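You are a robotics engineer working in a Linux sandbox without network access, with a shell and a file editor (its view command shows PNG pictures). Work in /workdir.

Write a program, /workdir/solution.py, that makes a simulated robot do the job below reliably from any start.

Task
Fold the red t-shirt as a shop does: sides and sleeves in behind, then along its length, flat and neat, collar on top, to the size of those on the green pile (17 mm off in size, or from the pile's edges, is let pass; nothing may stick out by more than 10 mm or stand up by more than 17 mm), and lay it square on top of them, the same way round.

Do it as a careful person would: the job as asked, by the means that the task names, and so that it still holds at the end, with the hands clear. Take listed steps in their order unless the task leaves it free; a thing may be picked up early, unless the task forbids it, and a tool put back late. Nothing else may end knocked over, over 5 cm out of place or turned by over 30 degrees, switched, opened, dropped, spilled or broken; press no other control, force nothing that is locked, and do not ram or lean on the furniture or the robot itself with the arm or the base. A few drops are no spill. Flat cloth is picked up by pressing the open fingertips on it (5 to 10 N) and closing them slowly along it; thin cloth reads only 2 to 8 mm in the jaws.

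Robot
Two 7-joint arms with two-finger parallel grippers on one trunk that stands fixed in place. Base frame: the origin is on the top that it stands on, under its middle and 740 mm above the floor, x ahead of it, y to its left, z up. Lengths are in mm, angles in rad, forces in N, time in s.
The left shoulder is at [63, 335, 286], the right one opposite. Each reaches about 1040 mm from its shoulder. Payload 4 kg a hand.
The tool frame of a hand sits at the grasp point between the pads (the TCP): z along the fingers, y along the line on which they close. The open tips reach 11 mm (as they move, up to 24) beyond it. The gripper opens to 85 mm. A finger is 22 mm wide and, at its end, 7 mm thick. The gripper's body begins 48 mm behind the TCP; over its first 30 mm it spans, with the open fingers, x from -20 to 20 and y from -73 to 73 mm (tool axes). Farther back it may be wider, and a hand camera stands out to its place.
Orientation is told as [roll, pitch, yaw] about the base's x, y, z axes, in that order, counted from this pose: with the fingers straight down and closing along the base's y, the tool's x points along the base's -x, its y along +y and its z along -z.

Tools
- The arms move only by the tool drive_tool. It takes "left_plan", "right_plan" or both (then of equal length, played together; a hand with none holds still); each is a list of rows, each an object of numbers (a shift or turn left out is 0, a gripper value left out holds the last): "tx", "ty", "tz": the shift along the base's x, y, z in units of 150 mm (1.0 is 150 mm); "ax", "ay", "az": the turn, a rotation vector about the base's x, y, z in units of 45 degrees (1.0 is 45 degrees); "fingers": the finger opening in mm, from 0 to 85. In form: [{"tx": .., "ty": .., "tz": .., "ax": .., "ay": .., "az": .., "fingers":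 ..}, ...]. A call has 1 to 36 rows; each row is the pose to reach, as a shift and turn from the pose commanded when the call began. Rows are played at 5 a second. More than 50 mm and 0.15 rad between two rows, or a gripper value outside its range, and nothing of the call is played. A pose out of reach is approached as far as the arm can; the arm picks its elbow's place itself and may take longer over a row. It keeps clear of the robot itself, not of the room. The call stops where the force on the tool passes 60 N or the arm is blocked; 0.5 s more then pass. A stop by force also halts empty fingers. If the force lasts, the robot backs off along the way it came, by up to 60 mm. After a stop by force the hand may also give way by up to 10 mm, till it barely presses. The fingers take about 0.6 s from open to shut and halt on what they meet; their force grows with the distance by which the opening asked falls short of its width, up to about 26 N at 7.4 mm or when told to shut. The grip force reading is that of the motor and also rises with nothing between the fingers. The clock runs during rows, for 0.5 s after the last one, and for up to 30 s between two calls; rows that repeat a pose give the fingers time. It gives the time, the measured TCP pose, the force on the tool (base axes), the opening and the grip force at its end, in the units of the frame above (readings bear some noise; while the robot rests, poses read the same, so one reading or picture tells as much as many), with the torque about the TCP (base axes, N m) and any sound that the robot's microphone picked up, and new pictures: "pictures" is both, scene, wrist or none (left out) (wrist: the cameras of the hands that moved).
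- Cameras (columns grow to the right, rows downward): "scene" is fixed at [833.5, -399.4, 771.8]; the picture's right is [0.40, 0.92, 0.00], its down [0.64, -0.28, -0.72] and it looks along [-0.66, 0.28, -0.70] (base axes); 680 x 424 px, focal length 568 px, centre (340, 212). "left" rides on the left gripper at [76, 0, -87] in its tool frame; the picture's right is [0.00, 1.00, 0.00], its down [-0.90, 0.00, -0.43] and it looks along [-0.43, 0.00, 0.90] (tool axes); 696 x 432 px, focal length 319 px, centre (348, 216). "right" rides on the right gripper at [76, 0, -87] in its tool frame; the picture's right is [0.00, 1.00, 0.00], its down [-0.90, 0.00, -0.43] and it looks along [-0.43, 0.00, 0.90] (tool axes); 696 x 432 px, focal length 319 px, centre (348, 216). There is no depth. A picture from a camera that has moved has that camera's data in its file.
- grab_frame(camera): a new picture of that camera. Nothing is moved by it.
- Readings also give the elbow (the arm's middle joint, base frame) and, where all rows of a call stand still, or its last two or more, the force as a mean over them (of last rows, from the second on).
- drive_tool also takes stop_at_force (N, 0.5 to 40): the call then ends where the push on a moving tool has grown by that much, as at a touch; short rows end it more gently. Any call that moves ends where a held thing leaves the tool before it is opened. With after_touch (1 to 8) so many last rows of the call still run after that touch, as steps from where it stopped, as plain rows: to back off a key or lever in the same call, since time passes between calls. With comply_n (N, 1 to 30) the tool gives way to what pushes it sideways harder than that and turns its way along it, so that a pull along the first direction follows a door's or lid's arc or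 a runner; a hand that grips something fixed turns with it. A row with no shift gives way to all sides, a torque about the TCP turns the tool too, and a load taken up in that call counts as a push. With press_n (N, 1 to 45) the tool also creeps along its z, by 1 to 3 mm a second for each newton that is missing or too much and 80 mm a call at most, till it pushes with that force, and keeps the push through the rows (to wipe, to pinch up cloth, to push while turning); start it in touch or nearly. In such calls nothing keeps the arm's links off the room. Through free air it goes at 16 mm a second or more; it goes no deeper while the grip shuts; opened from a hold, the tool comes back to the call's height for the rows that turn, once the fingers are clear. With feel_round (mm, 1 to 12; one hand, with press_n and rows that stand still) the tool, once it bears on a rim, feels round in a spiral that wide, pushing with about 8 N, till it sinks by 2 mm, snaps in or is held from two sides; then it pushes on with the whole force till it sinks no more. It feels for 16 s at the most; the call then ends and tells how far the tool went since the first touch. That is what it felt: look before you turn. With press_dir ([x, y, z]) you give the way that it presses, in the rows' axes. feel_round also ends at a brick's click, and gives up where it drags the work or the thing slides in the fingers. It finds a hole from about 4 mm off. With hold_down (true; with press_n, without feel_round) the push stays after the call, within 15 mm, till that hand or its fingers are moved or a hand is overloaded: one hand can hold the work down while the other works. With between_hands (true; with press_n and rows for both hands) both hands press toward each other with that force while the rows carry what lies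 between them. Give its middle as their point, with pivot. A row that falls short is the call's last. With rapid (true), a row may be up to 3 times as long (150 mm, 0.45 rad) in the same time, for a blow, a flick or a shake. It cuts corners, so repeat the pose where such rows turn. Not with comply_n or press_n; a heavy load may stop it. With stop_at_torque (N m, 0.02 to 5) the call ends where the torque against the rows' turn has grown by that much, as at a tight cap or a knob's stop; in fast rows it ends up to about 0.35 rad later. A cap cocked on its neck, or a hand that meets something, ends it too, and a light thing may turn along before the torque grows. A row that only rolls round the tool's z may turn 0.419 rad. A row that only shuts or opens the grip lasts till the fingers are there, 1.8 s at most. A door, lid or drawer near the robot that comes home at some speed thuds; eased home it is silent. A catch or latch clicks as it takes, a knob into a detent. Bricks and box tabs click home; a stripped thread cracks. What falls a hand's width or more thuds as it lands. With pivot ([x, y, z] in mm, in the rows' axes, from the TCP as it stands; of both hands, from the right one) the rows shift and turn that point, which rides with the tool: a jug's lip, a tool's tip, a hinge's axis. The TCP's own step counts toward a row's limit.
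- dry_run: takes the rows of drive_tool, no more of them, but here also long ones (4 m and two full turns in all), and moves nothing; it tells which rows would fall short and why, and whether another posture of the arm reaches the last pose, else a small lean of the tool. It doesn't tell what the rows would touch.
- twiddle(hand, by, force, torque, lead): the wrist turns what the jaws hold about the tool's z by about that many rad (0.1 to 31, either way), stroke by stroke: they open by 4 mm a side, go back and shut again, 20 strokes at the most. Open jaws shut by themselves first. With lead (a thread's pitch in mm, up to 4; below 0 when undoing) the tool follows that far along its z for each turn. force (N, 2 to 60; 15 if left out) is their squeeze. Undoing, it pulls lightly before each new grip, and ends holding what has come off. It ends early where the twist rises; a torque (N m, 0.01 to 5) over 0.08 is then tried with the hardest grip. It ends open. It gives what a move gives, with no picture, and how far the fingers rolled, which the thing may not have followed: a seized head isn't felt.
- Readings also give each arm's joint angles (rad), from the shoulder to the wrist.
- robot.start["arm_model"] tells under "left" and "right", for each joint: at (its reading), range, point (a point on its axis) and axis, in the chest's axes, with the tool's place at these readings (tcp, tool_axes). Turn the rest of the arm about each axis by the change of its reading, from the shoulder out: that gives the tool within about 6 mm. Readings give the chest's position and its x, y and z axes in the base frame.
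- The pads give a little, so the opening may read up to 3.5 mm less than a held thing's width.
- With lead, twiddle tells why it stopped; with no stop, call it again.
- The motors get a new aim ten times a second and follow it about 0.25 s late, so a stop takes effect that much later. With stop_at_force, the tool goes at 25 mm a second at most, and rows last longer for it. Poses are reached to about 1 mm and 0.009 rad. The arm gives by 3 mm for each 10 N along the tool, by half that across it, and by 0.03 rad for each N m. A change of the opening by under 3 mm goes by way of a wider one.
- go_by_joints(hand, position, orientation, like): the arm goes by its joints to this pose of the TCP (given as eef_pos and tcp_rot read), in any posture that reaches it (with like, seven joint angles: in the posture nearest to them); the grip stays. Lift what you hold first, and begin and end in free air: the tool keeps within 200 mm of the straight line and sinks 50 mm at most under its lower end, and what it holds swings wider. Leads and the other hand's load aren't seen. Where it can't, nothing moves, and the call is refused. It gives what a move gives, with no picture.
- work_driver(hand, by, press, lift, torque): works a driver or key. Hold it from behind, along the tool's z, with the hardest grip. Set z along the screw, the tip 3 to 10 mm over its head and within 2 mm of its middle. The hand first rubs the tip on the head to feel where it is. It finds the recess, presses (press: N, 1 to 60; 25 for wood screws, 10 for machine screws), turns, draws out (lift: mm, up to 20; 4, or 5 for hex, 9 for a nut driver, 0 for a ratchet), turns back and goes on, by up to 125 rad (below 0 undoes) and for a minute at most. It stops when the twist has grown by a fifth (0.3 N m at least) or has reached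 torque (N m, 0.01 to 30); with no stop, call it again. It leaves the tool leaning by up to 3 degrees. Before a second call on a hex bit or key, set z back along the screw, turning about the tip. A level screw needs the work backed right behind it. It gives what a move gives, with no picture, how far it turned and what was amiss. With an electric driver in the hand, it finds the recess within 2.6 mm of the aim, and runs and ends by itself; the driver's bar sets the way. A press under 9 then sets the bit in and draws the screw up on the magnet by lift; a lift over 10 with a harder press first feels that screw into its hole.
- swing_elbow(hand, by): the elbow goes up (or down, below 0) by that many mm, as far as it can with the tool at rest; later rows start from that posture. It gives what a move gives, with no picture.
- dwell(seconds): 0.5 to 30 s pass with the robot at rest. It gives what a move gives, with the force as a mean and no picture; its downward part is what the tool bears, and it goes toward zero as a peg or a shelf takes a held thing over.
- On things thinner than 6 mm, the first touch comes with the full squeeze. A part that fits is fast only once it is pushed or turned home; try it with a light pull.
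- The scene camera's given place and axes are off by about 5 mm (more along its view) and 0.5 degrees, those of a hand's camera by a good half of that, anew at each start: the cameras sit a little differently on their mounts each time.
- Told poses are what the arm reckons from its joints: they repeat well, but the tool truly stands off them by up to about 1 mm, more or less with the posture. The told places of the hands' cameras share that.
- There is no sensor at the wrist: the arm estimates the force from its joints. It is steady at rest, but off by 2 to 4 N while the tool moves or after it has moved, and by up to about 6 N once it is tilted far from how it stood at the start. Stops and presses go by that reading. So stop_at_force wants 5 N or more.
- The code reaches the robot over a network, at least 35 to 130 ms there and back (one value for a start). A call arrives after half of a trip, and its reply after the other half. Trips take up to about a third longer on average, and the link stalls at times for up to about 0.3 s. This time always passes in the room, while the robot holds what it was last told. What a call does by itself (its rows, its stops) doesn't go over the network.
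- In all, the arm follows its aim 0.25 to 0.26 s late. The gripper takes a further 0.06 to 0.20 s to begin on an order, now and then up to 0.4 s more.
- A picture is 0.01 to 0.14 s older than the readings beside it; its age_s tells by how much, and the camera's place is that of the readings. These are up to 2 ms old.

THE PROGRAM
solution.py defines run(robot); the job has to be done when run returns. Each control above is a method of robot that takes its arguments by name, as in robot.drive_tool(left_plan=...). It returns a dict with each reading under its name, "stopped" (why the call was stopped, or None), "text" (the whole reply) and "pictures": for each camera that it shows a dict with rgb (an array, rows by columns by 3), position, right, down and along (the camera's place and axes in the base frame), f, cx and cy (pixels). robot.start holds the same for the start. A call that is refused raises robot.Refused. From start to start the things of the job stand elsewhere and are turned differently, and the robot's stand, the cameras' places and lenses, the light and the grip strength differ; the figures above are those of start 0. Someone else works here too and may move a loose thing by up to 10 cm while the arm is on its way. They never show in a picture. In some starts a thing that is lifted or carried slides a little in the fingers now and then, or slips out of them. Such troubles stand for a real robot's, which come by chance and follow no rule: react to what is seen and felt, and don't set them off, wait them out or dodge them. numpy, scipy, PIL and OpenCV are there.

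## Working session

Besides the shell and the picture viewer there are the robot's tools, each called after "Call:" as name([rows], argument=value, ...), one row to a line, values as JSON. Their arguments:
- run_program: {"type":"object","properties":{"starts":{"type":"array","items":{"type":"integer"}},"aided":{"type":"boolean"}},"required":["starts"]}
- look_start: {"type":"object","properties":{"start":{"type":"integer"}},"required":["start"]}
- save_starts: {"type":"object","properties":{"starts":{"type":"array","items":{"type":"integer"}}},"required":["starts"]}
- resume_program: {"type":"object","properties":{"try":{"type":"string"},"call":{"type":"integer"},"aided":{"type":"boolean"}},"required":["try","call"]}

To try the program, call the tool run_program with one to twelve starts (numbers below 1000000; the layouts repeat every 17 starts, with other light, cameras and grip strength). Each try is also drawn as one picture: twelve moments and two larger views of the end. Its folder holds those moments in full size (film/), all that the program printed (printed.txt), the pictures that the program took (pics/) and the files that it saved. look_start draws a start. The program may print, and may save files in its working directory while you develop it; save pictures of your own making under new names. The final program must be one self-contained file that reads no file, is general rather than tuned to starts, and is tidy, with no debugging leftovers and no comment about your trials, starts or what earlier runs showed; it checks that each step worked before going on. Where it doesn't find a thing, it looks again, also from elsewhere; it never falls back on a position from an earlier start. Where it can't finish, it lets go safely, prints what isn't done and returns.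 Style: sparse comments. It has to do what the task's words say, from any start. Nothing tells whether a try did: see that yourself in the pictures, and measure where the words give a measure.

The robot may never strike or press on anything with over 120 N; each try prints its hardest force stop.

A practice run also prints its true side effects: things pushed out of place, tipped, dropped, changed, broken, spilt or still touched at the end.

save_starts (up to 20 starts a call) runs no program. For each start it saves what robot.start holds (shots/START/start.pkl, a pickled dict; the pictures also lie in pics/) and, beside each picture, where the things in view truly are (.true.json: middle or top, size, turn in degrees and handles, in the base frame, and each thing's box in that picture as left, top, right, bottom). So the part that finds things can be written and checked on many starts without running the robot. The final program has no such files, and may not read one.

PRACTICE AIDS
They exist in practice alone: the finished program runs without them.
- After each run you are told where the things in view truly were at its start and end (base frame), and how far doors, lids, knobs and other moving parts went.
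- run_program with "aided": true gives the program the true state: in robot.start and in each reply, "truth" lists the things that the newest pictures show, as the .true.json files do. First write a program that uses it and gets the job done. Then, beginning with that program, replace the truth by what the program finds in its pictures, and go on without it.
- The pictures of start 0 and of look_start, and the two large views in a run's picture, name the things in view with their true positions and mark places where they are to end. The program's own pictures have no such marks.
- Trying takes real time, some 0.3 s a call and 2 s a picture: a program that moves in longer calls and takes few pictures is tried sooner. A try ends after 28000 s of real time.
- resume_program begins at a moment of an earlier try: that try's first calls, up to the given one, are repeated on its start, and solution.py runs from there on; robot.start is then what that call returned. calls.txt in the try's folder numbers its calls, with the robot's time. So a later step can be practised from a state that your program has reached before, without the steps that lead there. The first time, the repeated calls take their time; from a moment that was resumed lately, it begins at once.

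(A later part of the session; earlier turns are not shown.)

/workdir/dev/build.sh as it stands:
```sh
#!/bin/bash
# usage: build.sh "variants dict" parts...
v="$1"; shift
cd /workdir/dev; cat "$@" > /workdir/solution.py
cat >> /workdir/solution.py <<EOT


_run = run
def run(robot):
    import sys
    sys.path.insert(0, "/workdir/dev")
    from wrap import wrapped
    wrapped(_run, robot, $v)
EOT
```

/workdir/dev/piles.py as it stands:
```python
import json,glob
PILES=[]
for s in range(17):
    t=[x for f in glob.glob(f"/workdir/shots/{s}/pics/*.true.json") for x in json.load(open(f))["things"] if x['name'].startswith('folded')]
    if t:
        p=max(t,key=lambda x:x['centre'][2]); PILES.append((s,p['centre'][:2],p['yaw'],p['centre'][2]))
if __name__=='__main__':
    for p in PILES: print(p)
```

```bash
cd /workdir/dev; cat p2_see.py
```

```text
# ---------------------------------------------------------------- pictures

ORIGIN = np.array([-60, -700])      # base x, y of a map's first row and column; 1 mm a cell
SHAPE = (700, 1160)
# One open finger as the hand's camera sees it, in focal lengths from the picture's middle
FINGER = np.array([(0.30, 0.11), (0.50, 0.11), (0.52, 0.28), (0.56, 0.37), (0.86, 0.38), (1.5, 0.55), (1.5, 0.8),
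                   (0.0, 0.8), (0.0, 0.59), (0.36, 0.59), (0.39, 0.50), (0.29, 0.25)])


def project(picture, points):
    v = np.asarray(points, float) - picture["position"]
    depth = np.maximum(v @ np.asarray(picture["along"]), 1e-3)
    return (picture["cx"] + picture["f"] * (v @ np.asarray(picture["right"])) / depth,
            picture["cy"] + picture["f"] * (v @ np.asarray(picture["down"])) / depth, depth)


def hidden_by(picture, balls, width):
    """The pixels that the robot itself covers."""
    hidden = np.zeros(picture["rgb"].shape[:2], np.uint8)
    for u, v, depth, r in zip(*project(picture, balls[:, :3]), balls[:, 3]):
        if depth > r and abs(u) + abs(v) < 4000:
            cv2.circle(hidden, (int(u), int(v)), int(1.1 * picture["f"] * r / depth), 1, -1)
    finger = np.maximum(FINGER - (0.0044 * (85 - width), 0.0008 * (85 - width)), 0)
    for side in (-1, 1):
        cv2.fillPoly(hidden, [(finger * (side, 1) * picture["f"] + (picture["cx"], picture["cy"])).astype(np.int32)], 1)
    return hidden


def cells(mask):
    return np.argwhere(mask) + ORIGIN


def value_at(grid, points):
    index = np.clip(np.round(points - ORIGIN).astype(int), 0, np.array(SHAPE) - 1)
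    return grid[index[..., 0], index[..., 1]]


def filled(polygon):
    return cv2.fillPoly(np.zeros(SHAPE, np.uint8), [np.round(polygon - ORIGIN)[:, ::-1].astype(np.int32)], 1).astype(bool)


def largest(mask):
    count, labels, stats, _ = cv2.connectedComponentsWithStats(mask.astype(np.uint8))
    return labels == 1 + np.argmax(stats[1:, 4]) if count > 1 else mask.astype(bool)


def grown(mask, radius):
    return cv2.distanceTransform((~mask).astype(np.uint8), cv2.DIST_L2, 5) <= radius


def opened(mask, radius):
    return grown(~grown(~mask, radius), radius)


def with_print(mask):
    """A folded shirt's mask with the deep notch filled that a print over its fold leaves in it."""
    if not mask.any():
        return mask
    gaps = filled(cv2.convexHull(cells(mask).astype(np.float32))[:, 0]) & ~mask
    return ndimage.binary_fill_holes(mask | gaps & grown(largest(opened(gaps, 13)), 45))


def resampled(loop, step):
    """Evenly spaced points along a closed line that runs anticlockwise, and their outward normals."""
    loop = np.vstack([loop, loop[:1]]).astype(float)
    run = np.r_[0, np.cumsum(norm(np.diff(loop, axis=0)))]
    at = np.linspace(0, run[-1], max(8, int(run[-1] / step)), endpoint=False)
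    points = np.c_[np.interp(at, run, loop[:, 0]), np.interp(at, run, loop[:, 1])]
    way = np.roll(points, -1, 0) - np.roll(points, 1, 0)
    return points, way[:, ::-1] * (1, -1) / np.maximum(norm(way), 1e-6)[:, None]


def border(mask, step=4):
    loops = cv2.findContours(mask.astype(np.uint8), cv2.RETR_EXTERNAL, cv2.CHAIN_APPROX_NONE)[0]
    loop = max(loops, key=len)[:, 0, ::-1] + ORIGIN
    return resampled(ndimage.gaussian_filter1d(loop.astype(float), 2, axis=0, mode="wrap"), step)


class Map:
    """A picture laid out on the level plane at height z."""

    def __init__(self, picture, z, hidden):
        self.picture, self.z, self.hidden = picture, z, hidden
        x, y = np.meshgrid(*(o + np.arange(n) for o, n in zip(ORIGIN, SHAPE)), indexing="ij")
        u, v, _ = project(picture, np.stack([x, y, np.full(SHAPE, z)], -1))
        u, v = (np.clip(w - 0.5, -9, 2000).astype(np.float32) for w in (u, v))
        rgb = cv2.GaussianBlur(np.asarray(picture["rgb"], np.float32), (0, 0), 0.7)
        self.rgb = cv2.remap(rgb, u, v, cv2.INTER_LINEAR)
        self.seen = cv2.remap(1 - hidden, u, v, cv2.INTER_NEAREST).astype(bool)

    def red(self):
        r, g, b = self.rgb.transpose(2, 0, 1)
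        return (r > 1.5 * g + 4) & (r > 1.45 * b + 4) & (g - b < 0.25 * (r - b))

    def green(self):
        r, g, b = self.rgb.transpose(2, 0, 1)
        return (g > 1.3 * r + 3) & (g > 1.08 * b + 2)

    def white(self):
        return self.rgb.min(2) > 0.6 * self.rgb.max(2) + 10

    def shirt(self):
        return ndimage.binary_fill_holes(largest(opened(self.red(), 2)))

    def pile(self):
        return with_print(largest(opened(self.green(), 3)))


# ---------------------------------------------------------------- outlines

class Frame:
    """A place on the table and a turn in degrees; u runs across a shirt, v from its collar on."""

    def __init__(self, origin, turn):
        self.origin, self.turn = np.asarray(origin, float), turn
        self.axes = np.array([unit(turn), unit(turn + 90)])

    def out(self, local):
        return self.origin + np.asarray(local, float) @ self.axes

    def into(self, points):
        return (np.asarray(points, float) - self.origin) @ self.axes.T

    def at(self, u, v, turn=0.0):
        return Frame(self.out((u, v)), self.turn + turn)


class Outline:
    """A symmetric shape that can be laid on the border of a mask, as far as that shows it."""

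    def __init__(self, half):
        half = np.array(half, float)
        self.points, self.normals = resampled(np.vstack([half, half[-2:0:-1] * (-1, 1)]), 6)
        self.area = cv2.contourArea(self.points.astype(np.float32))

    def matched(self, frame, points, normals):
        """For each of its points the nearest border point that faces the same way, and its distance."""
        apart = norm(frame.out(self.points)[:, None] - points[None]) + 1e3 * (self.normals @ frame.axes @ normals.T < 0.6)
        return apart.argmin(1), apart.min(1)

    def refined(self, frame, points, normals, weight):
        for reach in (25, 20, 15, 12, 10, 8, 8):
            index, off = self.matched(frame, points, normals)
            w = np.sqrt(weight / (1 + (off / reach) ** 4))
            arm, n = self.points @ frame.axes, self.normals @ frame.axes
            rows = np.c_[n, (arm[:, 0] * n[:, 1] - arm[:, 1] * n[:, 0]) / 200] * w[:, None]
            miss = ((points[index] - frame.out(self.points)) * n).sum(1) * w
            step = np.linalg.solve(rows.T @ rows + 0.2 * np.eye(3), rows.T @ miss)
            frame = Frame(frame.origin + step[:2], frame.turn + np.degrees(step[2] / 200))
        return frame

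    def guesses(self, points, normals, centre, weight):
        middle, found = weight @ self.points / weight.sum(), []
        for turn in range(0, 360, 5):
            axes = Frame((0, 0), turn).axes
            i, j = np.nonzero(self.normals @ axes @ normals.T > 0.93)
            votes = np.histogram2d(*(points[j] - (self.points[i] - middle) @ axes - centre).T, 100, [(-400, 400)] * 2, weights=weight[i])[0]
            votes = ndimage.gaussian_filter(votes, 0.9)
            best = np.array(np.unravel_index(votes.argmax(), votes.shape))
            found.append((votes.max(), Frame(centre + 8 * best - 396 - middle @ axes, turn)))
        peaks = [g for k, g in enumerate(found) if g[0] >= max(found[k - 1][0], found[(k + 1) % 72][0])]
        return [frame for _, frame in sorted(peaks, key=lambda g: -g[0])[:6]]

    def fit(self, mask, seen, weight=1.0, near=None):
        """The frame that fits best, and each point's distance from the border (nan where it is out of sight)."""
        weight = weight * np.ones(len(self.points))
        points, normals = border(mask)
        clear = value_at(seen, points + 5 * normals)
        points, normals, body = points[clear], normals[clear], cells(mask)[::97]
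        if len(points) < 10:
            raise Trouble("too little of an outline is in sight")
        fits = []
        for frame in [near] if near else self.guesses(points, normals, body.mean(0), weight):
            frame = self.refined(frame, points, normals, weight)
            off = self.matched(frame, points, normals)[1]
            outside = 1 - value_at(grown(filled(frame.out(self.points)), 15), body).mean()
            fits.append((weight @ np.exp(-(off / 10) ** 2) / weight.sum() - 1.5 * outside, frame, off))
        _, frame, off = max(fits, key=lambda f: f[0])
        return frame, np.where(value_at(seen, frame.out(self.points + 5 * self.normals)), off, np.nan)


LENGTH, BODY = 436.0, 157.0             # the flat shirt's length and half its width
PACKET_WIDTH, PACKET_LENGTH, PILE_TOP = 189.0, 229.0, 42.0
SHIRT = Outline([(0, 15), (24, 13), (51, 0), (60, 8), (136, 42), (243, 108), (199, 190), (BODY + 2, 176), (BODY, LENGTH), (0, LENGTH)])
PACKET = Outline([(0, 17), (24, 14), (49, 4), (58, 13), (89, 26), (88, 208), (82, 220), (40, 223), (0, 223)])
U, V = np.abs(SHIRT.points[:, 0]), SHIRT.points[:, 1]
NECK, TOP, HEM, SLEEVES = (U < 66) & (V < 40), (U < 150) & (V < 60), V > LENGTH - 105, (U > 150) & (V < 200)


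def share(off, part, within):
    """The share of a part of the outline that lies that near the border."""
    off = off[part & ~np.isnan(off)]
    return (off < within).sum() / max(len(off), 0.7 * part.sum())


def tip_of(mask, score):
    """The point of the mask that scores highest, and the way it points."""
    points = cells(mask)
    tip = points[np.argmax(score(points))]
    way = tip - points[norm(points - tip) < 45].mean(0)
    return tip.astype(float), way / max(norm(way), 1e-6)


class Shirt:
    """What one look shows of the red shirt."""

    def __init__(self, view):
        self.view, self.mask = view, view.shirt()
        self.area = self.mask.sum() / SHIRT.area
        self.face_up = (self.mask & view.white()).sum() > 400
        self.border = border(self.mask, 2)[0] if self.mask.any() else np.zeros((1, 2))

    def fit(self, weight, near=None):
        return SHIRT.fit(self.mask, self.view.seen, weight, near)

    def on_border(self, point):
        return self.border[norm(self.border - point).argmin()]

    def across(self, frame, axis, at, within=6):
        """Where the line u = at (axis 0) or v = at (axis 1) enters and leaves the shirt."""
        local = frame.into(self.border)
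        line = local[np.abs(local[:, axis] - at) < within, 1 - axis]
        if len(line) < 2:
            raise Trouble("the shirt does not lie as it should")
        return line.min(), line.max()

    def corner(self, near, way):
        return tip_of(self.mask, lambda p: p @ way - 1e3 * (norm(p - near) > 40))[0]


def drift(mask, view, spot, reach=22, size=50):
    """How far the cloth round a spot lies in a near view from where the mask has it; None if it is not there."""
    grid = np.stack(np.meshgrid(*[np.arange(-size - reach, size + reach + 1)] * 2, indexing="ij"), -1) + spot
    inner = grid[reach:-reach, reach:-reach]
    now, seen = (value_at(m, inner).astype(np.float32) for m in (view.red() | view.white() & grown(mask, 3), view.seen))
    if seen.mean() < 0.15:
        return np.zeros(2)
    wrong = cv2.matchTemplate(value_at(mask, grid).astype(np.float32), now, cv2.TM_SQDIFF, mask=seen) / seen.sum()
    shifts = reach - np.stack(np.indices(wrong.shape), -1)
    best = np.unravel_index((wrong + 0.0015 * norm(shifts)).argmin(), wrong.shape)
    return shifts[best].astype(float) if wrong[best] < 0.13 and np.abs(shifts[best]).max() < reach else None
```

```bash
cd /workdir/dev; cat p3_hands.py p4_spread.py
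```

```text
# ---------------------------------------------------------------- handling cloth

class Hands(Rig):
    """Looks, pinches, carries and lets go."""

    pile = None

    def ground(self, spot):
        """The height of what lies under a spot."""
        on_pile = self.pile and (np.abs(self.pile.into(spot) - (0, PACKET_LENGTH / 2)) < (PACKET_WIDTH / 2 + 25, PACKET_LENGTH / 2 + 25)).all()
        return PILE_TOP if on_pile else 0.0

    def best_of(self, choices, enough=3):
        """The first of the choices that leaves the arms enough room, else the one that leaves the most."""
        tried = []
        for options in choices:
            tried.append((self.plan(options)[0], options))
            if tried[-1][0] >= enough:
                break
        print("choices", np.array([t[0] for t in tried]))
        return max(tried, key=lambda t: t[0])[1]

    def approach(self, options, fixed=(), view_of=None):
        """Chooses among the paths and takes the free hands to their beginning; an idle hand stays or gets out of the way."""
        clear, paths, goals = self.plan(options, fixed, view_of)
        print("approach clear %.0f" % clear, {h: g[1] for h, g in goals.items()})
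        if clear < self.var.get("least", -12):
            raise Trouble("out of reach")
        self.travel(goals)
        return paths

    def plan(self, options, fixed=(), view_of=None):
        n = len(next(iter(options.values()))[0])
        idle = [h for h in HANDS if h not in options]
        trial = dict(options, **{h: [[self.pose[h]] * n] for h in idle})
        clear, chosen = self.choose(trial, list(fixed) + idle)
        if idle and idle[0] not in fixed:
            balls = self.arm[idle[0]].balls(self.joints(idle[0]))
            if clear < 25 or view_of is not None and (norm(balls[:, :2] - view_of) - balls[:, 3] < 330 - 0.3 * balls[:, 2]).any():
                trial[idle.pop()] = [[self.rest(other_hand(*options))[0]] * n]
                clear, chosen = self.choose(trial, fixed)
        if chosen is None:
            return -1e9, None, {}
        paths = {h: trial[h][chosen[h][0]] for h in trial}
        return clear, {h: paths[h] for h in options}, {h: (paths[h][0], chosen[h][1]) for h in paths if h not in fixed and h not in idle}

    def seen_by(self, hand, z):
        picture = self.reply["pictures"][hand]
        balls = [self.arm[h].balls(self.joints(h))[:4 if h == hand else None] for h in HANDS]
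        return Map(picture, z, hidden_by(picture, np.vstack(balls + [self.trunk]), self.pose[hand][6]))

    def look(self, hand, xy, z, yaws=(180,), plane=4.0, fixed=()):
        """A view straight down from a camera about 120 mm over fingertips at this place."""
        paths = [[self.reachable(hand, pose(xy, z, yaw, -20 * unit(yaw), 85))] for yaw in yaws]
        self.approach({hand: paths}, fixed, np.asarray(xy) + (70, 0))
        self.move({hand: changed(self.pose[hand], width=85), "rows": 1 if self.width(hand) > 80 else 5}, pictures="wrist")
        return self.seen_by(hand, plane)

    def grip(self, hand, spot, z, yaw, width, lean=(0, 0), shift=(0, 0)):
        """The poses over a spot, open on it and shut; the hand goes by `shift` as it closes."""
        down = self.reachable(hand, pose(spot, z, yaw, lean, width), yaw, 720)
        return [self.reachable(hand, changed(down, z=CLEAR), yaw, 720), down, changed(down, xy=spot + shift, z=z + 2, width=0)]

    def hover(self, paths, mask):
        """Comes down over the pinches and tells how far off the cloth lies there."""
        over = {h: changed(p[1], z=p[1][2] + 55) for h, p in paths.items()}
        self.move(over, over, pictures="wrist")
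        offs = {h: drift(mask, self.seen_by(h, p[1][2] + 4), p[1][:2]) for h, p in paths.items()}
        print("drift", offs)
        if any(off is None for off in offs.values()):
            raise Trouble("the shirt is no longer where it was seen")
        return offs

    def take(self, paths, mask, together=False, least=0.8):
        """Presses the open fingertips on the cloth and closes them slowly along it."""
        offs = self.hover(paths, mask)
        if together:
            offs = dict.fromkeys(offs, np.mean(list(offs.values()), 0))
        for h, path in paths.items():
            path[1:3] = [changed(p, xy=p[:2] + offs[h]) for p in path[1:3]]

        def closing(part, lift=0):
            poses = {h: p[1] + part * (p[2] - p[1]) for h, p in paths.items()}
            return {h: changed(p, z=p[2] - 1 + lift) for h, p in poses.items()}

        self.move(closing(0, 11), closing(0), closing(0), *(closing(part) for part in (0.18, 0.36, 0.54, 0.72, 1)), closing(1, 1))
        self.check_hold(paths, least)
        return offs

    def check_hold(self, hands, least=0.8):
        for hand in hands:
            if self.width(hand) < least:
                raise Trouble("too little cloth in the %s hand" % hand)

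    def carry(self, paths, first, last=None, step=STEP, rest=0, pictures=None):
        marks = [{h: changed(p, width=0) for h, p in zip(paths, poses)} for poses in list(zip(*paths.values()))[first:last]]
        self.move(*({**mark, "step": step} for mark in marks), *marks[-1:] * rest, pictures=pictures)
        self.check_hold(paths)

    def release(self, hands, width=36):
        at = {h: self.pose[h] for h in hands}
        back = {h: changed(p, xy=p[:2] - 40 * tool(p)[1][:2, 2], z=p[2] + 45, width=width) for h, p in at.items()}
        self.move({**{h: changed(p, z=p[2] + 1, width=width) for h, p in at.items()}, "rows": 2},
                  {**{h: changed(p, z=p[2] + 2, width=width) for h, p in at.items()}, "rows": 2}, back,
                  {h: self.reachable(h, changed(p, z=max(CLEAR, p[2]), width=85)) for h, p in back.items()})

    def let_go(self):
        """Lowers whatever the hands still hold and opens them."""
        shut = [h for h in HANDS if self.pose[h][6] < 20 or self.pose[h][2] < CLEAR - 15]
        held = {h: self.reachable(h, changed(self.pose[h], z=75)) for h in shut if 0.8 < self.width(h) < 25 and self.pose[h][2] > 90}
        for step in (lambda: held and self.move(held), lambda: shut and self.release(shut)):
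            try:
                step()
            except Trouble as trouble:
                print(trouble)


def yaws_for(closing):
    """The hand's yaws at which the fingers close along this heading."""
    first = nearest(closing + 90, 180, 180)
    return first, first - 180, first + 180


# ---------------------------------------------------------------- spreading

SIDE = {"left": -1, "right": 1}
FLAT = Frame((362, -458), 12)           # where the shirt is spread face up, to be folded
TURNED = Frame((242, -22), 195)         # where it is spread face down, the other way round, on the way there
TURNING_PLACE = np.array([345.0, -170.0])


class Spreader(Hands):
    def survey(self):
        """Finds the red shirt, and looks at it from where all of it is in sight."""
        places, found = [(240, -200), (330, -330), (330, 40), (240, -200)], []
        for xy in places:
            shirt = Shirt(self.look("right", xy, 510))
            if shirt.area > 0.06:
                found.append((value_at(shirt.view.seen, shirt.border + 6 * border(shirt.mask, 2)[1]).mean(), shirt))
                if found[-1][0] > 0.9:
                    break
        if not found:
            raise Trouble("the red shirt is not in sight")
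        return max(found, key=lambda f: f[0])[1]

    def laying(self, grips, span, hang, goal):
        """Paths that lift the cloth at two grips (place, closing heading), turn it until the left hand stands along
        the goal's u, and draw it out on the table against the goal's v until the hands' middle is at the goal."""
        line = grips["left"][0] - grips["right"][0]
        middle, angle = grips["right"][0] + line / 2, nearest(heading(line), 90)
        stations = [(middle + t * (TURNING_PLACE - middle), z * (hang + 50), angle + s * (goal.turn - angle), 0)
                    for t, z, s in ((0.1, 0.15, 0), (0.6, 0.6, 0.1), (1, 1, 0.3), (1, 1, 0.55), (1, 1, 0.8), (1, 1, 1))]
        stations += [(goal.out((0, back)), z, goal.turn, lean) for back, z, lean in
                     ((hang + 55, hang + 55, 10), (hang - 40, hang - 35, 25), (0.6 * hang, 0.58 * hang, 25), (0.3 * hang, 0.27 * hang, 25), (30, 22, 25), (0, 12, 25))]
        return {hand: [self.grip(hand, spot, self.ground(spot), yaw, 40) +
                       [self.reachable(hand, pose(c - SIDE[hand] * span / 2 * unit(a), z, yaw + a - angle, lean * goal.axes[1])) for c, z, a, lean in stations]
                       for yaw in yaws_for(closing)] for hand, (spot, closing) in grips.items()}

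    def lay(self, shirt, spots, closing, flip, span, hang, goal):
        """Lifts the shirt at the two spots and lays it out; the left hand takes spots[flip] if it can."""
        choices = [self.laying({h: (spots[-f * SIDE[h]], closing) for h in HANDS}, span, hang, goal) for f in (flip, -flip)]
        paths = self.approach(self.best_of(choices))
        self.take(paths, shirt.mask)
        self.carry(paths, 3, 10, rest=5)
        self.carry(paths, 10)
        self.release(HANDS)

    def by_shoulders(self, shirt, frame):
        spots = {s: shirt.on_border(frame.out((s * 125, 37))) + 8 * frame.axes[1] for s in (-1, 1)}
        span = np.clip(norm(spots[1] - spots[-1]), 238, 256)
        self.lay(shirt, spots, frame.turn + 90, 1 if shirt.face_up else -1, span, LENGTH - 58, FLAT.at(0, 52))

    def by_hem(self, shirt, frame):
        spots = {s: shirt.corner(frame.out((s * BODY, LENGTH)), (s, 1) @ frame.axes) - (10 * s, 16) @ frame.axes for s in (-1, 1)}
        goal = TURNED.at(0, LENGTH - 21, -180)
        self.lay(shirt, spots, frame.turn, 1 if shirt.face_up else -1, norm(spots[1] - spots[-1]) + 5, LENGTH - 32, goal)

    def by_far_ends(self, shirt, attempt):
        """Hangs the heap from a tip and draws it out in a line, then spreads it between that tip and the line's far end."""
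        mask = opened(shirt.mask, 5)
        middle = cells(mask).mean(0)
        tip, way = tip_of(mask, lambda p: norm(p - middle) + 0.6 * min(attempt, 1) * (p - middle) @ unit(140 * attempt) - 1e3 * ~in_reach(p))
        spot, paths = tip - 18 * way, []
        z = self.ground(spot)

        def spread(hand, yaw, span):
            return [self.reachable(hand, pose((x, -195 - SIDE[hand] * span / 2), h, yaw, (0, lean * SIDE[hand])))
                    for x, h, lean in ((400, 300, 20), (475, 370, 20), (465, 290, 20), (345, 170, 10), (225, 45, 0))]

        for yaw in yaws_for(heading(way) + 90):
            end = nearest(90, yaw + nearest(-90 - heading(way), 0), 180)
            for end in (end, end - 180, end + 180):
                line = (pose(spot + 0.15 * ((380, -150) - spot), z + 140, yaw), pose((340, -45), 490, end, (0, 20)),
                        pose((345, -70), 400, end, (0, 20)), pose((400, -490), 35, end, (0, 15)))
                paths.append(self.grip("right", spot, z, yaw, 44) + [self.reachable("right", p) for p in line] + spread("right", end, 440))
        paths = self.approach({"right": paths})
        self.take(paths, shirt.mask)
        self.carry(paths, 3, 7)
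        held = self.pose["right"]
        mask = self.look("left", (390, -90), 280, yaws=(180, 90), fixed=["right"]).shirt()
        if mask.sum() < 2000:
            raise Trouble("the line of cloth is not in sight")
        tip, way = tip_of(mask, lambda p: norm(p - held[:2]))
        spot = tip - 18 * way
        span = norm(np.r_[spot, 0] - held[:3]) + 5
        left = [self.grip("left", spot, self.ground(spot), yaw, 44) + [self.reachable("left", pose(spot, 60 + self.ground(spot), yaw), yaw)] +
                spread("left", nearest(90, yaw, 180), span) for yaw in yaws_for(heading(way) + 90)]
        paths = self.approach({"left": left, "right": [[held] * 3 + [changed(held, z=70)] + spread("right", held[3], span)]}, ["right"])
        self.take({"left": paths["left"]}, mask)
        self.carry(paths, 3)
        self.release(HANDS)


def in_reach(points):
    """Where a hand can come down clear of the robot's bases, the table's edge and the things beside it."""
    bases = np.array([(0, 0), (63, 335), (63, -335)])
    return (points[..., 0] < 492) & (points[..., 0] > 60) & (np.abs(points[..., 1] + 55) < 430) & (norm(points[..., None, :] - bases).min(-1) > 135)
```

```bash
cd /workdir/dev; cat p5_fold.py p6_job.py
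```

```text
# ---------------------------------------------------------------- folding

CREASE = 88.0                           # from the shirt's middle line to a side fold
FOLD = 231.0                            # from the collar's tips to the fold across
STRIP = Frame((393, -452), 3)           # where the shirt lies once its sides are in


class Folder(Spreader):
    def over_pile(self, spot, plane):
        return self.look("left", np.add(spot, (-42, 0)), 255, plane=plane)

    def find_pile(self):
        """Finds the top shirt of the green pile, from straight above it."""
        near = self.pile and self.pile.out((0, PACKET_LENGTH / 2))
        places = [(310, 200), (300, 60), (230, 280), (330, -200)]
        for _ in range(8):
            if near is None and not places:
                break
            spot = places.pop(0) if near is None else near
            view = self.over_pile(spot, PILE_TOP - 12)
            mask, near = view.pile(), None
            if mask.sum() > 0.15 * PACKET.area:
                frame, off = PACKET.fit(mask, view.seen & ~grown(view.shirt(), 4))
                near = frame.out((0, PACKET_LENGTH / 2))
                print("pile", near, frame.turn, (off < 8).mean(), mask.sum() / PACKET.area)
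                if norm(near - spot) < 30 and (off < 8).mean() > 0.7:
                    self.pile = frame
                    return
        raise Trouble("the green pile is not in sight")

    def pins(self, shirt, frame, u):
        """Where the right hand takes the shoulder and the left hand the hem on the line u."""
        top, bottom = shirt.across(frame, 0, u)
        return {"right": frame.out((u, top + 16)), "left": frame.out((u, bottom - 15))}

    def fold_far_side(self, shirt, frame):
        """Hangs the shirt from its far fold line and lays it out again, that side and its sleeve underneath."""
        pins = self.pins(shirt, frame, CREASE)
        middle, span = (pins["left"] + pins["right"]) / 2, norm(pins["left"] - pins["right"]) + 6
        turn = nearest(frame.turn, STRIP.turn)
        end, out = STRIP.out((CREASE - 16, 31 + span / 2)), STRIP.axes[0]
        stations = [(middle - 10 * out, 60, turn, 0), (middle - 70 * out, 240, turn, 0)]
        stations += [(end - back * out, z, STRIP.turn + more, lean) for back, z, more, lean in
                     ((255, 365, 5, 0), (255, 335, 5, 0), (235, 245, 4, 5), (163, 160, 3, 10), (80, 75, 1, 15), (25, 24, 0, 20), (0, 13, 0, 20))]
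        paths = self.approach({h: [self.grip(h, pins[h], 0, yaw, 40) +
                                   [self.reachable(h, pose(c - SIDE[h] * span / 2 * unit(a + 90), z, yaw + a - turn, -lean * out)) for c, z, a, lean in stations]
                                   for yaw in yaws_for(turn)] for h in HANDS})
        self.take(paths, shirt.mask)
        self.carry(paths, 3, 6, rest=4)
        self.carry(paths, 6, step=35)
        self.release(HANDS, 30)

    def along_fold(self, shirt):
        """The frame that has the far fold on u = CREASE and the collar's tips on v = 0, if the shirt lies well along it."""
        frame, vs = STRIP, np.arange(60, LENGTH - 45, 15)
        for _ in range(3):
            frame = frame.at(0, frame.into(shirt.border)[:, 1].min())
            edge = np.array([shirt.across(frame, 1, v)[1] for v in vs])
            slope, u = np.polyfit(vs, edge, 1)
            frame = frame.at(u - CREASE, 0, -np.degrees(np.arctan(slope)))
        neck, off = shirt.fit(NECK + 1e-3, frame)
        bent, aside, length = np.abs(edge - u - slope * vs).max(), frame.into(neck.origin)[0], frame.into(shirt.border)[:, 1].max()
        hem = [shirt.across(frame, 0, u)[1] for u in (-70, -35, 0, 35, 70)]
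        print("edge", frame.origin, "%.1f bent %.1f aside %.1f length %.0f neck %.2f" % (frame.turn, bent, aside, length, share(off, NECK, 8)), np.array(hem))
        if not shirt.face_up or bent > 8 or abs(aside) > 18 or abs(length - LENGTH - 2) > 16 or np.ptp(hem) > 24:
            raise Trouble("the side fold is not straight")
        return frame

    def fold_near_side(self, shirt):
        """Raises the near fold line until its side and sleeve hang free, and lays it back over them."""
        frame = self.along_fold(shirt)
        sides = np.array([shirt.across(frame, 1, v)[0] for v in range(220, 410, 30)])
        print("sides", sides)
        if np.abs(sides + BODY).max() > 28:
            raise Trouble("the near side does not lie flat")
        pins, out = self.pins(shirt, frame, -CREASE), -frame.axes[0]
        stations = ((35, 55, 0), (80, 125, 0), (160, 172, 0), (155, 150, 0), (100, 108, 8), (55, 55, 16), (28, 22, 22), (17, 14, 22))
        paths = self.approach({h: [self.grip(h, pins[h], 0, yaw, 40, shift=-19 * out) +
                                   [self.reachable(h, pose(pins[h] - back * out - SIDE[h] * 3 * frame.axes[1], z, yaw, -lean * out)) for back, z, lean in stations]
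                                   for yaw in yaws_for(frame.turn)] for h in HANDS})
        self.take(paths, shirt.mask)
        self.carry(paths, 3, 6, step=35, rest=4)
        self.carry(paths, 6, step=25)
        self.release(HANDS, 30)

    def hanging(self, fold, side, ahead):
        """Paths that hang the strip from its fold line and lay it on the pile, collar first.

        The hands pinch near the middle, where the folded-in sides hang in balance, and so they lean apart;
        over the pile both also lean by `side` away from the wall and by `ahead` toward the collar.
        """
        half, apart = self.var.get("u", 50), self.var.get("apart", 14.5)
        goal = Frame(self.pile.out((0, PACKET_LENGTH - 23)), nearest(self.pile.turn, fold.turn))
        over, way, high = goal.out((0, -213)), goal.axes[1], PILE_TOP + 255
        stations = [(fold.origin, z, fold.turn, 0, 0) for z in (60, 170, high)]
        stations += [(fold.origin + (t ** 2, t) * (over - fold.origin), high, fold.turn + t * (goal.turn - fold.turn), t * ahead, t)
                     for t in (0.2, 0.4, 0.6, 0.8, 1)]
        stations += [(goal.out((0, -back)), PILE_TOP + z, goal.turn, lean, 1) for back, z, lean in
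                     ((213, 220, ahead), (175, 183, ahead), (115, 118, ahead), (50, 50, 20), (15, 26, 20), (0, 20, 20))]
        return {h: [self.grip(h, fold.out((s * half, 0)), 3, yaw, 44, -s * apart * fold.axes[0]) +
                    [self.reachable(h, pose(c + s * half * unit(a), z, yaw + a - fold.turn, -lean * way - (s * apart + k * side) * unit(a)))
                     for c, z, a, lean, k in stations] for yaw in yaws_for(fold.turn + 90)] for h, s in SIDE.items()}

    def fold_and_stack(self, shirt):
        frame = self.along_fold(shirt)
        spans = np.array([shirt.across(frame, 1, v) for v in range(55, 416, 30)])
        print("widths", np.diff(spans).T)
        if np.abs(np.diff(spans) - 2 * CREASE - 4).max() > 14:
            raise Trouble("the strip is not as wide as it should be")
        self.find_pile()
        fold = frame.at(spans[:9].mean(), FOLD)
        paths = self.approach(self.best_of((self.hanging(fold, side, ahead) for side in (0, 8, 16, 24, 32) for ahead in (20, 28)), 5))
        self.take(paths, shirt.mask & ~shirt.view.white(), together=True)
        self.carry(paths, 3, 9, step=40)
        self.carry(paths, 9, 11, step=30, rest=6, pictures="wrist")
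        self.carry(paths, 11, step=25)
        self.release(HANDS, 34)

    def check_packet(self):
        """Measures the folded shirt against the pile under it."""
        view = self.over_pile(self.pile.out((0, PACKET_LENGTH / 2)), PILE_TOP + 15)
        mask = with_print(view.shirt())
        if mask.sum() < 0.5 * PACKET.area:
            raise Trouble("the shirt does not lie on the pile")
        frame, off = PACKET.fit(mask, view.seen, near=self.pile)
        local = self.pile.into(border(mask, 2)[0])
        edges = np.r_[local.min(0), local.max(0)] - (-PACKET_WIDTH / 2, 0, PACKET_WIDTH / 2, PACKET_LENGTH)
        own = frame.into(border(mask, 2)[0])
        size = np.ptp(own, axis=0)
        print("packet edges", edges, "size", size, "turn %.1f" % (frame.turn - self.pile.turn), "worst %.1f" % np.nanmax(off), "green", view.green().sum())


# ---------------------------------------------------------------- the job

class Job(Folder):
    def __init__(self, robot):
        super().__init__(robot)
        self.steps = []

    def spread(self, shirt):
        """Begins to fold a shirt that lies flat, face up; else spreads it by the best part of it that shows."""
        if shirt.area > 0.32:
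            whole, off = shirt.fit(1.0)
            top, top_off = shirt.fit(0.1 + TOP + NECK)
            hem, hem_off = shirt.fit(0.1 + HEM)
            body, shoulders, bottom = share(off, ~SLEEVES, 10), share(top_off, TOP, 12), share(hem_off, HEM, 12)
            shoulders *= abs(nearest(top.turn - whole.turn, 0)) < 20
            bottom *= abs(nearest(hem.turn - whole.turn, 0)) < 10
            print("area %.2f body %.2f neck %.2f top %.2f hem %.2f up %d" % (shirt.area, body, share(top_off, NECK, 7), shoulders, bottom, shirt.face_up), whole.origin, whole.turn % 360)
            in_place = shirt.face_up and abs(nearest(whole.turn - FLAT.turn, 0)) < 35
            if in_place and body > 0.88 and shoulders > 0.93 and bottom > 0.87:
                return "far side", self.fold_far_side, shirt.fit(~SLEEVES + 0.01, whole)[0]
            last = self.steps[-1:]
            if bottom > 0.9 and (last == ["shoulders"] or shoulders < 0.93 and last != ["hem"]):
                return "hem", self.by_hem, hem
            if self.steps[-2:] != ["shoulders"] * 2 and (shoulders > 0.92 or shoulders > 0.7 and body > 0.55):
                return "shoulders", self.by_shoulders, top
        return "ends", self.by_far_ends, self.steps.count("ends")

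    def step(self):
        """Looks, and does what comes next; True once the job is done."""
        last = self.steps[-1] if self.steps else None
        if self.pile is None:
            self.find_pile()
        if last == "stack":
            self.steps.append("check")
            self.check_packet()
            return True
        if last in ("far side", "near side"):
            shirt = Shirt(self.look("right", (290, -225), 380, plane=7))
            name, action, *args = ("near side", self.fold_near_side) if last == "far side" else ("stack", self.fold_and_stack)
        else:
            shirt = self.survey()
            name, action, *args = self.spread(shirt)
        print("== do", name)
        self.steps.append(name)
        action(shirt, *args)
        return False

    def work(self):
        for _ in range(self.var.get("n", 14)):
            try:
                if self.step():
                    return True
            except Trouble as trouble:
                print("== trouble", trouble)
                self.steps.append("trouble")
                self.let_go()
        return False


def run(robot):
    job = Job(robot)
    job.var = robot.var
    job.steps = list(job.var.get("steps", []))
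    done = job.work()
    print("== end", done, job.steps)
```

```bash
cd /workdir/dev; ./build.sh "{}" $(cat parts); python -c "import ast;ast.parse(open('/workdir/solution.py').read())"
```

```text
(no output)
```

Call:
run_program(starts=[0,1,2,3,4,5,6,7,8,9,10,11], aided=true)

```text
start 0: the program ran to its end; ended at 0 s after 0 calls; force stops 0; side effects: none; picture: runs/021_start0/film.png
truly, at the start (base frame, mm): red t-shirt middle [263.0, -137.0, 26.0], its own corners (two of the hem, then the upper outer ends) [[244.0, -138.0, 1.0], [298.0, -177.0, 1.0], [333.0, -201.0, 5.0], [173.0, -97.0, 1.0]], the middle of its top edge [310.0, -242.0, 1.0], 24% lying open; folded t-shirt middle [302.0, 251.0, 31.0], turned 65.0 degrees; folded t-shirt middle [293.0, 246.0, 10.0], turned 63.0 degrees
truly, at the end (base frame, mm): red t-shirt middle [263.0, -137.0, 26.0], its own corners (two of the hem, then the upper outer ends) [[244.0, -138.0, 1.0], [298.0, -177.0, 1.0], [333.0, -201.0, 5.0], [173.0, -97.0, 1.0]], the middle of its top edge [310.0, -242.0, 1.0], 24% lying open; folded t-shirt middle [302.0, 251.0, 31.0], turned 65.0 degrees; folded t-shirt middle [293.0, 246.0, 10.0], turned 63.0 degrees

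start 1: the program ran to its end; ended at 0 s after 0 calls; force stops 0; side effects: none; picture: runs/021_start1/film.png
truly, at the start (base frame, mm): red t-shirt middle [262.0, -129.0, 26.0], its own corners (two of the hem, then the upper outer ends) [[243.0, -129.0, 1.0], [296.0, -170.0, 1.0], [330.0, -195.0, 5.0], [173.0, -86.0, 1.0]], the middle of its top edge [306.0, -235.0, 1.0], 24% lying open; folded t-shirt middle [326.0, 261.0, 31.0], turned 100.0 degrees; folded t-shirt middle [315.0, 249.0, 10.0], turned 98.0 degrees
truly, at the end (base frame, mm): red t-shirt middle [262.0, -129.0, 26.0], its own corners (two of the hem, then the upper outer ends) [[243.0, -129.0, 1.0], [296.0, -170.0, 1.0], [330.0, -195.0, 5.0], [173.0, -86.0, 1.0]], the middle of its top edge [306.0, -235.0, 1.0], 24% lying open; folded t-shirt middle [326.0, 261.0, 31.0], turned 100.0 degrees; folded t-shirt middle [315.0, 249.0, 10.0], turned 98.0 degrees

start 2: the program ran to its end; ended at 0 s after 0 calls; force stops 0; side effects: none; picture: runs/021_start2/film.png
truly, at the start (base frame, mm): red t-shirt middle [228.0, -146.0, 26.0], its own corners (two of the hem, then the upper outer ends) [[209.0, -142.0, 1.0], [251.0, -194.0, 1.0], [277.0, -227.0, 5.0], [152.0, -82.0, 1.0]], the middle of its top edge [244.0, -260.0, 1.0], 24% lying open
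truly, at the end (base frame, mm): red t-shirt middle [228.0, -146.0, 26.0], its own corners (two of the hem, then the upper outer ends) [[209.0, -142.0, 1.0], [251.0, -194.0, 1.0], [277.0, -227.0, 5.0], [152.0, -82.0, 1.0]], the middle of its top edge [244.0, -260.0, 1.0], 24% lying open

start 3: the program ran to its end; ended at 0 s after 0 calls; force stops 0; side effects: none; picture: runs/021_start3/film.png
truly, at the start (base frame, mm): red t-shirt middle [243.0, -129.0, 26.0], its own corners (two of the hem, then the upper outer ends) [[224.0, -130.0, 1.0], [278.0, -169.0, 1.0], [313.0, -193.0, 5.0], [153.0, -89.0, 1.0]], the middle of its top edge [290.0, -234.0, 1.0], 24% lying open; folded t-shirt middle [326.0, 131.0, 31.0], turned 91.0 degrees; folded t-shirt middle [316.0, 127.0, 10.0], turned 89.0 degrees
truly, at the end (base frame, mm): red t-shirt middle [243.0, -129.0, 26.0], its own corners (two of the hem, then the upper outer ends) [[224.0, -130.0, 1.0], [278.0, -169.0, 1.0], [313.0, -193.0, 5.0], [153.0, -89.0, 1.0]], the middle of its top edge [290.0, -234.0, 1.0], 24% lying open; folded t-shirt middle [326.0, 131.0, 31.0], turned 91.0 degrees; folded t-shirt middle [316.0, 127.0, 10.0], turned 89.0 degrees

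start 4: the program ran to its end; ended at 0 s after 0 calls; force stops 0; side effects: none; picture: runs/021_start4/film.png
truly, at the start (base frame, mm): red t-shirt middle [257.0, -45.0, 26.0], its own corners (two of the hem, then the upper outer ends) [[240.0, -37.0, 1.0], [272.0, -96.0, 1.0], [292.0, -133.0, 5.0], [194.0, 31.0, 1.0]], the middle of its top edge [253.0, -160.0, 1.0], 24% lying open; folded t-shirt middle [328.0, 141.0, 31.0], turned 73.0 degrees; folded t-shirt middle [319.0, 139.0, 10.0], turned 70.0 degrees
truly, at the end (base frame, mm): red t-shirt middle [257.0, -45.0, 26.0], its own corners (two of the hem, then the upper outer ends) [[240.0, -37.0, 1.0], [272.0, -96.0, 1.0], [292.0, -133.0, 5.0], [194.0, 31.0, 1.0]], the middle of its top edge [253.0, -160.0, 1.0], 24% lying open; folded t-shirt middle [328.0, 141.0, 31.0], turned 73.0 degrees; folded t-shirt middle [319.0, 139.0, 10.0], turned 70.0 degrees

start 5: the program ran to its end; ended at 0 s after 0 calls; force stops 0; side effects: none; picture: runs/021_start5/film.png
truly, at the start (base frame, mm): red t-shirt middle [342.0, -136.0, 26.0], its own corners (two of the hem, then the upper outer ends) [[328.0, -123.0, 1.0], [336.0, -190.0, 1.0], [342.0, -231.0, 5.0], [310.0, -43.0, 1.0]], the middle of its top edge [297.0, -242.0, 1.0], 24% lying open
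truly, at the end (base frame, mm): red t-shirt middle [342.0, -136.0, 26.0], its own corners (two of the hem, then the upper outer ends) [[328.0, -123.0, 1.0], [336.0, -190.0, 1.0], [342.0, -231.0, 5.0], [310.0, -43.0, 1.0]], the middle of its top edge [297.0, -242.0, 1.0], 24% lying open

start 6: the program ran to its end; ended at 0 s after 0 calls; force stops 0; side effects: none; picture: runs/021_start6/film.png
truly, at the start (base frame, mm): red t-shirt middle [349.0, -46.0, 26.0], its own corners (two of the hem, then the upper outer ends) [[330.0, -45.0, 1.0], [380.0, -90.0, 1.0], [412.0, -117.0, 5.0], [264.0, 4.0, 1.0]], the middle of its top edge [384.0, -155.0, 1.0], 24% lying open; folded t-shirt middle [375.0, 181.0, 31.0], turned 66.0 degrees; folded t-shirt middle [366.0, 176.0, 10.0], turned 63.0 degrees; battery cover middle [197.0, -550.0, 16.0], turned 180.0 degrees
truly, at the end (base frame, mm): red t-shirt middle [349.0, -46.0, 26.0], its own corners (two of the hem, then the upper outer ends) [[330.0, -45.0, 1.0], [380.0, -90.0, 1.0], [412.0, -117.0, 5.0], [264.0, 4.0, 1.0]], the middle of its top edge [384.0, -155.0, 1.0], 24% lying open; folded t-shirt middle [375.0, 181.0, 31.0], turned 66.0 degrees; folded t-shirt middle [366.0, 176.0, 10.0], turned 63.0 degrees; battery cover middle [197.0, -550.0, 16.0], turned 180.0 degrees

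start 7: the program ran to its end; ended at 0 s after 0 calls; force stops 0; side effects: none; picture: runs/021_start7/film.png
truly, at the start (base frame, mm): red t-shirt middle [233.0, -70.0, 26.0], its own corners (two of the hem, then the upper outer ends) [[214.0, -71.0, 1.0], [268.0, -110.0, 1.0], [303.0, -134.0, 5.0], [143.0, -30.0, 1.0]], the middle of its top edge [280.0, -175.0, 1.0], 24% lying open; folded t-shirt middle [268.0, 183.0, 31.0], turned 74.0 degrees; folded t-shirt middle [258.0, 182.0, 10.0], turned 71.0 degrees; battery cover middle [147.0, -550.0, 16.0], turned 180.0 degrees
truly, at the end (base frame, mm): red t-shirt middle [233.0, -70.0, 26.0], its own corners (two of the hem, then the upper outer ends) [[214.0, -71.0, 1.0], [268.0, -110.0, 1.0], [303.0, -134.0, 5.0], [143.0, -30.0, 1.0]], the middle of its top edge [280.0, -175.0, 1.0], 24% lying open; folded t-shirt middle [268.0, 183.0, 31.0], turned 74.0 degrees; folded t-shirt middle [258.0, 182.0, 10.0], turned 71.0 degrees; battery cover middle [147.0, -550.0, 16.0], turned 180.0 degrees

start 8: the program ran to its end; ended at 0 s after 0 calls; force stops 0; side effects: none; picture: runs/021_start8/film.png
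truly, at the start (base frame, mm): red t-shirt middle [317.0, -62.0, 26.0], its own corners (two of the hem, then the upper outer ends) [[300.0, -54.0, 1.0], [331.0, -113.0, 1.0], [352.0, -150.0, 5.0], [255.0, 15.0, 1.0]], the middle of its top edge [313.0, -177.0, 1.0], 24% lying open; folded t-shirt middle [303.0, 195.0, 31.0], turned 104.0 degrees; battery cover middle [147.0, -550.0, 16.0], turned 180.0 degrees; folded t-shirt middle [293.0, 182.0, 10.0], turned 101.0 degrees
truly, at the end (base frame, mm): red t-shirt middle [317.0, -62.0, 26.0], its own corners (two of the hem, then the upper outer ends) [[300.0, -54.0, 1.0], [331.0, -113.0, 1.0], [352.0, -150.0, 5.0], [255.0, 15.0, 1.0]], the middle of its top edge [313.0, -177.0, 1.0], 24% lying open; folded t-shirt middle [303.0, 195.0, 31.0], turned 104.0 degrees; battery cover middle [147.0, -550.0, 16.0], turned 180.0 degrees; folded t-shirt middle [293.0, 182.0, 10.0], turned 101.0 degrees

start 9: the program ran to its end; ended at 0 s after 0 calls; force stops 0; side effects: none; picture: runs/021_start9/film.png
truly, at the start (base frame, mm): red t-shirt middle [282.0, -39.0, 26.0], its own corners (two of the hem, then the upper outer ends) [[265.0, -30.0, 1.0], [291.0, -92.0, 1.0], [308.0, -130.0, 5.0], [226.0, 42.0, 1.0]], the middle of its top edge [267.0, -153.0, 1.0], 24% lying open; folded t-shirt middle [324.0, 226.0, 31.0], turned 85.0 degrees; folded t-shirt middle [314.0, 228.0, 10.0], turned 82.0 degrees
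truly, at the end (base frame, mm): red t-shirt middle [282.0, -39.0, 26.0], its own corners (two of the hem, then the upper outer ends) [[265.0, -30.0, 1.0], [291.0, -92.0, 1.0], [308.0, -130.0, 5.0], [226.0, 42.0, 1.0]], the middle of its top edge [267.0, -153.0, 1.0], 24% lying open; folded t-shirt middle [324.0, 226.0, 31.0], turned 85.0 degrees; folded t-shirt middle [314.0, 228.0, 10.0], turned 82.0 degrees

start 10: the program ran to its end; ended at 0 s after 0 calls; force stops 0; side effects: none; picture: runs/021_start10/film.png
truly, at the start (base frame, mm): red t-shirt middle [345.0, -89.0, 26.0], its own corners (two of the hem, then the upper outer ends) [[330.0, -78.0, 1.0], [347.0, -142.0, 1.0], [359.0, -183.0, 5.0], [301.0, 0.0, 1.0]], the middle of its top edge [315.0, -200.0, 1.0], 24% lying open; folded t-shirt middle [322.0, 205.0, 31.0], turned 110.0 degrees; folded t-shirt middle [313.0, 195.0, 10.0], turned 108.0 degrees
truly, at the end (base frame, mm): red t-shirt middle [345.0, -89.0, 26.0], its own corners (two of the hem, then the upper outer ends) [[330.0, -78.0, 1.0], [347.0, -142.0, 1.0], [359.0, -183.0, 5.0], [301.0, 0.0, 1.0]], the middle of its top edge [315.0, -200.0, 1.0], 24% lying open; folded t-shirt middle [322.0, 205.0, 31.0], turned 110.0 degrees; folded t-shirt middle [313.0, 195.0, 10.0], turned 108.0 degrees

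start 11: the program ran to its end; ended at 0 s after 0 calls; force stops 0; side effects: none; picture: runs/021_start11/film.png
truly, at the start (base frame, mm): red t-shirt middle [273.0, -79.0, 26.0], its own corners (two of the hem, then the upper outer ends) [[256.0, -71.0, 1.0], [288.0, -130.0, 1.0], [308.0, -167.0, 5.0], [210.0, -3.0, 1.0]], the middle of its top edge [270.0, -194.0, 1.0], 24% lying open; folded t-shirt middle [301.0, 268.0, 31.0], turned 117.0 degrees; folded t-shirt middle [295.0, 263.0, 10.0], turned 115.0 degrees; battery cover middle [147.0, -550.0, 16.0], turned 180.0 degrees
truly, at the end (base frame, mm): red t-shirt middle [273.0, -79.0, 26.0], its own corners (two of the hem, then the upper outer ends) [[256.0, -71.0, 1.0], [288.0, -130.0, 1.0], [308.0, -167.0, 5.0], [210.0, -3.0, 1.0]], the middle of its top edge [270.0, -194.0, 1.0], 24% lying open; folded t-shirt middle [301.0, 268.0, 31.0], turned 117.0 degrees; folded t-shirt middle [295.0, 263.0, 10.0], turned 115.0 degrees; battery cover middle [147.0, -550.0, 16.0], turned 180.0 degrees
```

```bash
cd /workdir/runs; cat 021_start0/log.txt | tail -30; cat 021_start0/printed.txt | tail
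```

```text
approach clear -13 {'left': array([-0.2, -0.5, -0.7,  2.3, -0.2,  1. , -0.3]), 'right': array([-0.4,  0.3,  0. ,  1.6, -0. ,  1.3,  0.4])}
== trouble out of reach
approach clear -13 {'left': array([-0.2, -0.5, -0.7,  2.3, -0.2,  1. , -0.3]), 'right': array([-0.4,  0.3,  0. ,  1.6, -0. ,  1.3,  0.4])}
== trouble out of reach
approach clear -13 {'left': array([-0.2, -0.5, -0.7,  2.3, -0.2,  1. , -0.3]), 'right': array([-0.4,  0.3,  0. ,  1.6, -0. ,  1.3,  0.4])}
== trouble out of reach
approach clear -13 {'left': array([-0.2, -0.5, -0.7,  2.3, -0.2,  1. , -0.3]), 'right': array([-0.4,  0.3,  0. ,  1.6, -0. ,  1.3,  0.4])}
== trouble out of reach
approach clear -13 {'left': array([-0.2, -0.5, -0.7,  2.3, -0.2,  1. , -0.3]), 'right': array([-0.4,  0.3,  0. ,  1.6, -0. ,  1.3,  0.4])}
== trouble out of reach
approach clear -13 {'left': array([-0.2, -0.5, -0.7,  2.3, -0.2,  1. , -0.3]), 'right': array([-0.4,  0.3,  0. ,  1.6, -0. ,  1.3,  0.4])}
== trouble out of reach
approach clear -13 {'left': array([-0.2, -0.5, -0.7,  2.3, -0.2,  1. , -0.3]), 'right': array([-0.4,  0.3,  0. ,  1.6, -0. ,  1.3,  0.4])}
== trouble out of reach
approach clear -13 {'left': array([-0.2, -0.5, -0.7,  2.3, -0.2,  1. , -0.3]), 'right': array([-0.4,  0.3,  0. ,  1.6, -0. ,  1.3,  0.4])}
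== trouble out of reach
approach clear -13 {'left': array([-0.2, -0.5, -0.7,  2.3, -0.2,  1. , -0.3]), 'right': array([-0.4,  0.3,  0. ,  1.6, -0. ,  1.3,  0.4])}
== trouble out of reach
approach clear -13 {'left': array([-0.2, -0.5, -0.7,  2.3, -0.2,  1. , -0.3]), 'right': array([-0.4,  0.3,  0. ,  1.6, -0. ,  1.3,  0.4])}
== trouble out of reach
approach clear -13 {'left': array([-0.2, -0.5, -0.7,  2.3, -0.2,  1. , -0.3]), 'right': array([-0.4,  0.3,  0. ,  1.6, -0. ,  1.3,  0.4])}
== trouble out of reach
approach clear -13 {'left': array([-0.2, -0.5, -0.7,  2.3, -0.2,  1. , -0.3]), 'right': array([-0.4,  0.3,  0. ,  1.6, -0. ,  1.3,  0.4])}
== trouble out of reach
approach clear -13 {'left': array([-0.2, -0.5, -0.7,  2.3, -0.2,  1. , -0.3]), 'right': array([-0.4,  0.3,  0. ,  1.6, -0. ,  1.3,  0.4])}
== trouble out of reach
approach clear -13 {'left': array([-0.2, -0.5, -0.7,  2.3, -0.2,  1. , -0.3]), 'right': array([-0.4,  0.3,  0. ,  1.6, -0. ,  1.3,  0.4])}
== trouble out of reach
== end False ['trouble', 'trouble', 'trouble', 'trouble', 'trouble', 'trouble', 'trouble', 'trouble', 'trouble', 'trouble', 'trouble', 'trouble', 'trouble', 'trouble']
```

```bash
cd /workdir/dev; cat t7.py; cat diag.py; ls . ../shots
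```

```text
from mock import *
import solution as S, diag
from solution import *
from piles import PILES
np.set_printoptions(precision=0,suppress=True,linewidth=200)
class Stop(Exception): pass
class G(S.Job):
    var={}
    def approach(self,o,*a):
        c=self.plan(o)[0]; print('  clear %.0f'%c)
        if c<5: diag.why(self,{h:v[:3] for h,v in o.items()},S)
        raise Stop
g=G(Mock(9))
class Sh(Shirt):
    def __init__(s,poly,up=True):
        s.mask=filled(poly); s.border=border(s.mask,2)[0]; s.face_up=up
        s.view=type('V',(),dict(seen=np.ones(SHAPE,bool)))
def T(f,*a):
    print(f.__name__)
    try: f(*a)
    except Stop: pass
for up in (0,1):
    T(g.by_shoulders,Sh(TURNED.out(SHIRT.points),up),TURNED); T(g.by_hem,Sh(FLAT.out(SHIRT.points),up),FLAT)
T(g.fold_far_side,Sh(FLAT.out(SHIRT.points)),FLAT)
o=SHIRT.points.copy(); o[:,0]=np.minimum(o[:,0],88); T(g.fold_near_side,Sh(STRIP.out(o)))
for s,c,yaw,_ in PILES:
    g.pile=Frame(c,yaw+180).at(0,-114.5); print(s,c,yaw,end=' ')
    g.best_of((g.hanging(STRIP.at(0,FOLD), side, ahead) for side in (0, 8, 16, 24, 32) for ahead in (20, 28)), 5)
import numpy as np
def why(g, options, S):
    for hand, paths in options.items():
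        arm=g.arm[hand]
        for i, path in enumerate(paths):
            out=[]
            for sw in (0,-18,18,-36,36):
                q=arm.posture(path[0], sw)
                if q is None: out.append('noIK'); continue
                qs,good=arm.follow(q[None],np.array([path]),3)
                if not good[0]: out.append('short'); continue
                worst=(1e9,'')
                for k,q in enumerate(qs[0]):
                    b=arm.balls(q); sl=np.minimum(q-arm.limit[:,0],arm.limit[:,1]-q)
                    for v,n in ((arm.slack(q)+10,'j%d'%(sl.argmin()+1)),(S.gap(b[2:],g.trunk),'trunk'),((S.ROOM_LEFT-b[1:,1]-b[1:,3]).min(),'wall'),((b[:,0]-b[:,3]-S.ROOM_BACK).min(),'back')):
                        if v<worst[0]: worst=(v,'%s@%.1f'%(n,k/3))
                out.append('%.0f %s'%worst)
            print('   ',hand,i,'yaw %.0f>%.0f'%(path[0][3],path[-1][3]),out)
.:
__pycache__
base.py
build.sh
diag.py
kin.py
lib.py
meas.py
mock.py
mont.py
old
onpile.py
p1_motion.py
p2_see.py
p3_exp.py
p3_hands.py
p4_spread.py
p5_fold.py
p6_job.py
p9_exp.py
p9_hang.py
p9_roll.py
p9_side.py
p9_valley.py
parts
piles.py
sumlog.sh
surveys.py
t1.py
t10.py
t2.py
t3.py
t4.py
t5.py
t6.py
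t7.py
t8.py
t9.py
tops.py
viz.py
wrap.py

../shots:
0
1
10
11
12
13
14
15
16
2
3
4
5
6
7
8
9
```

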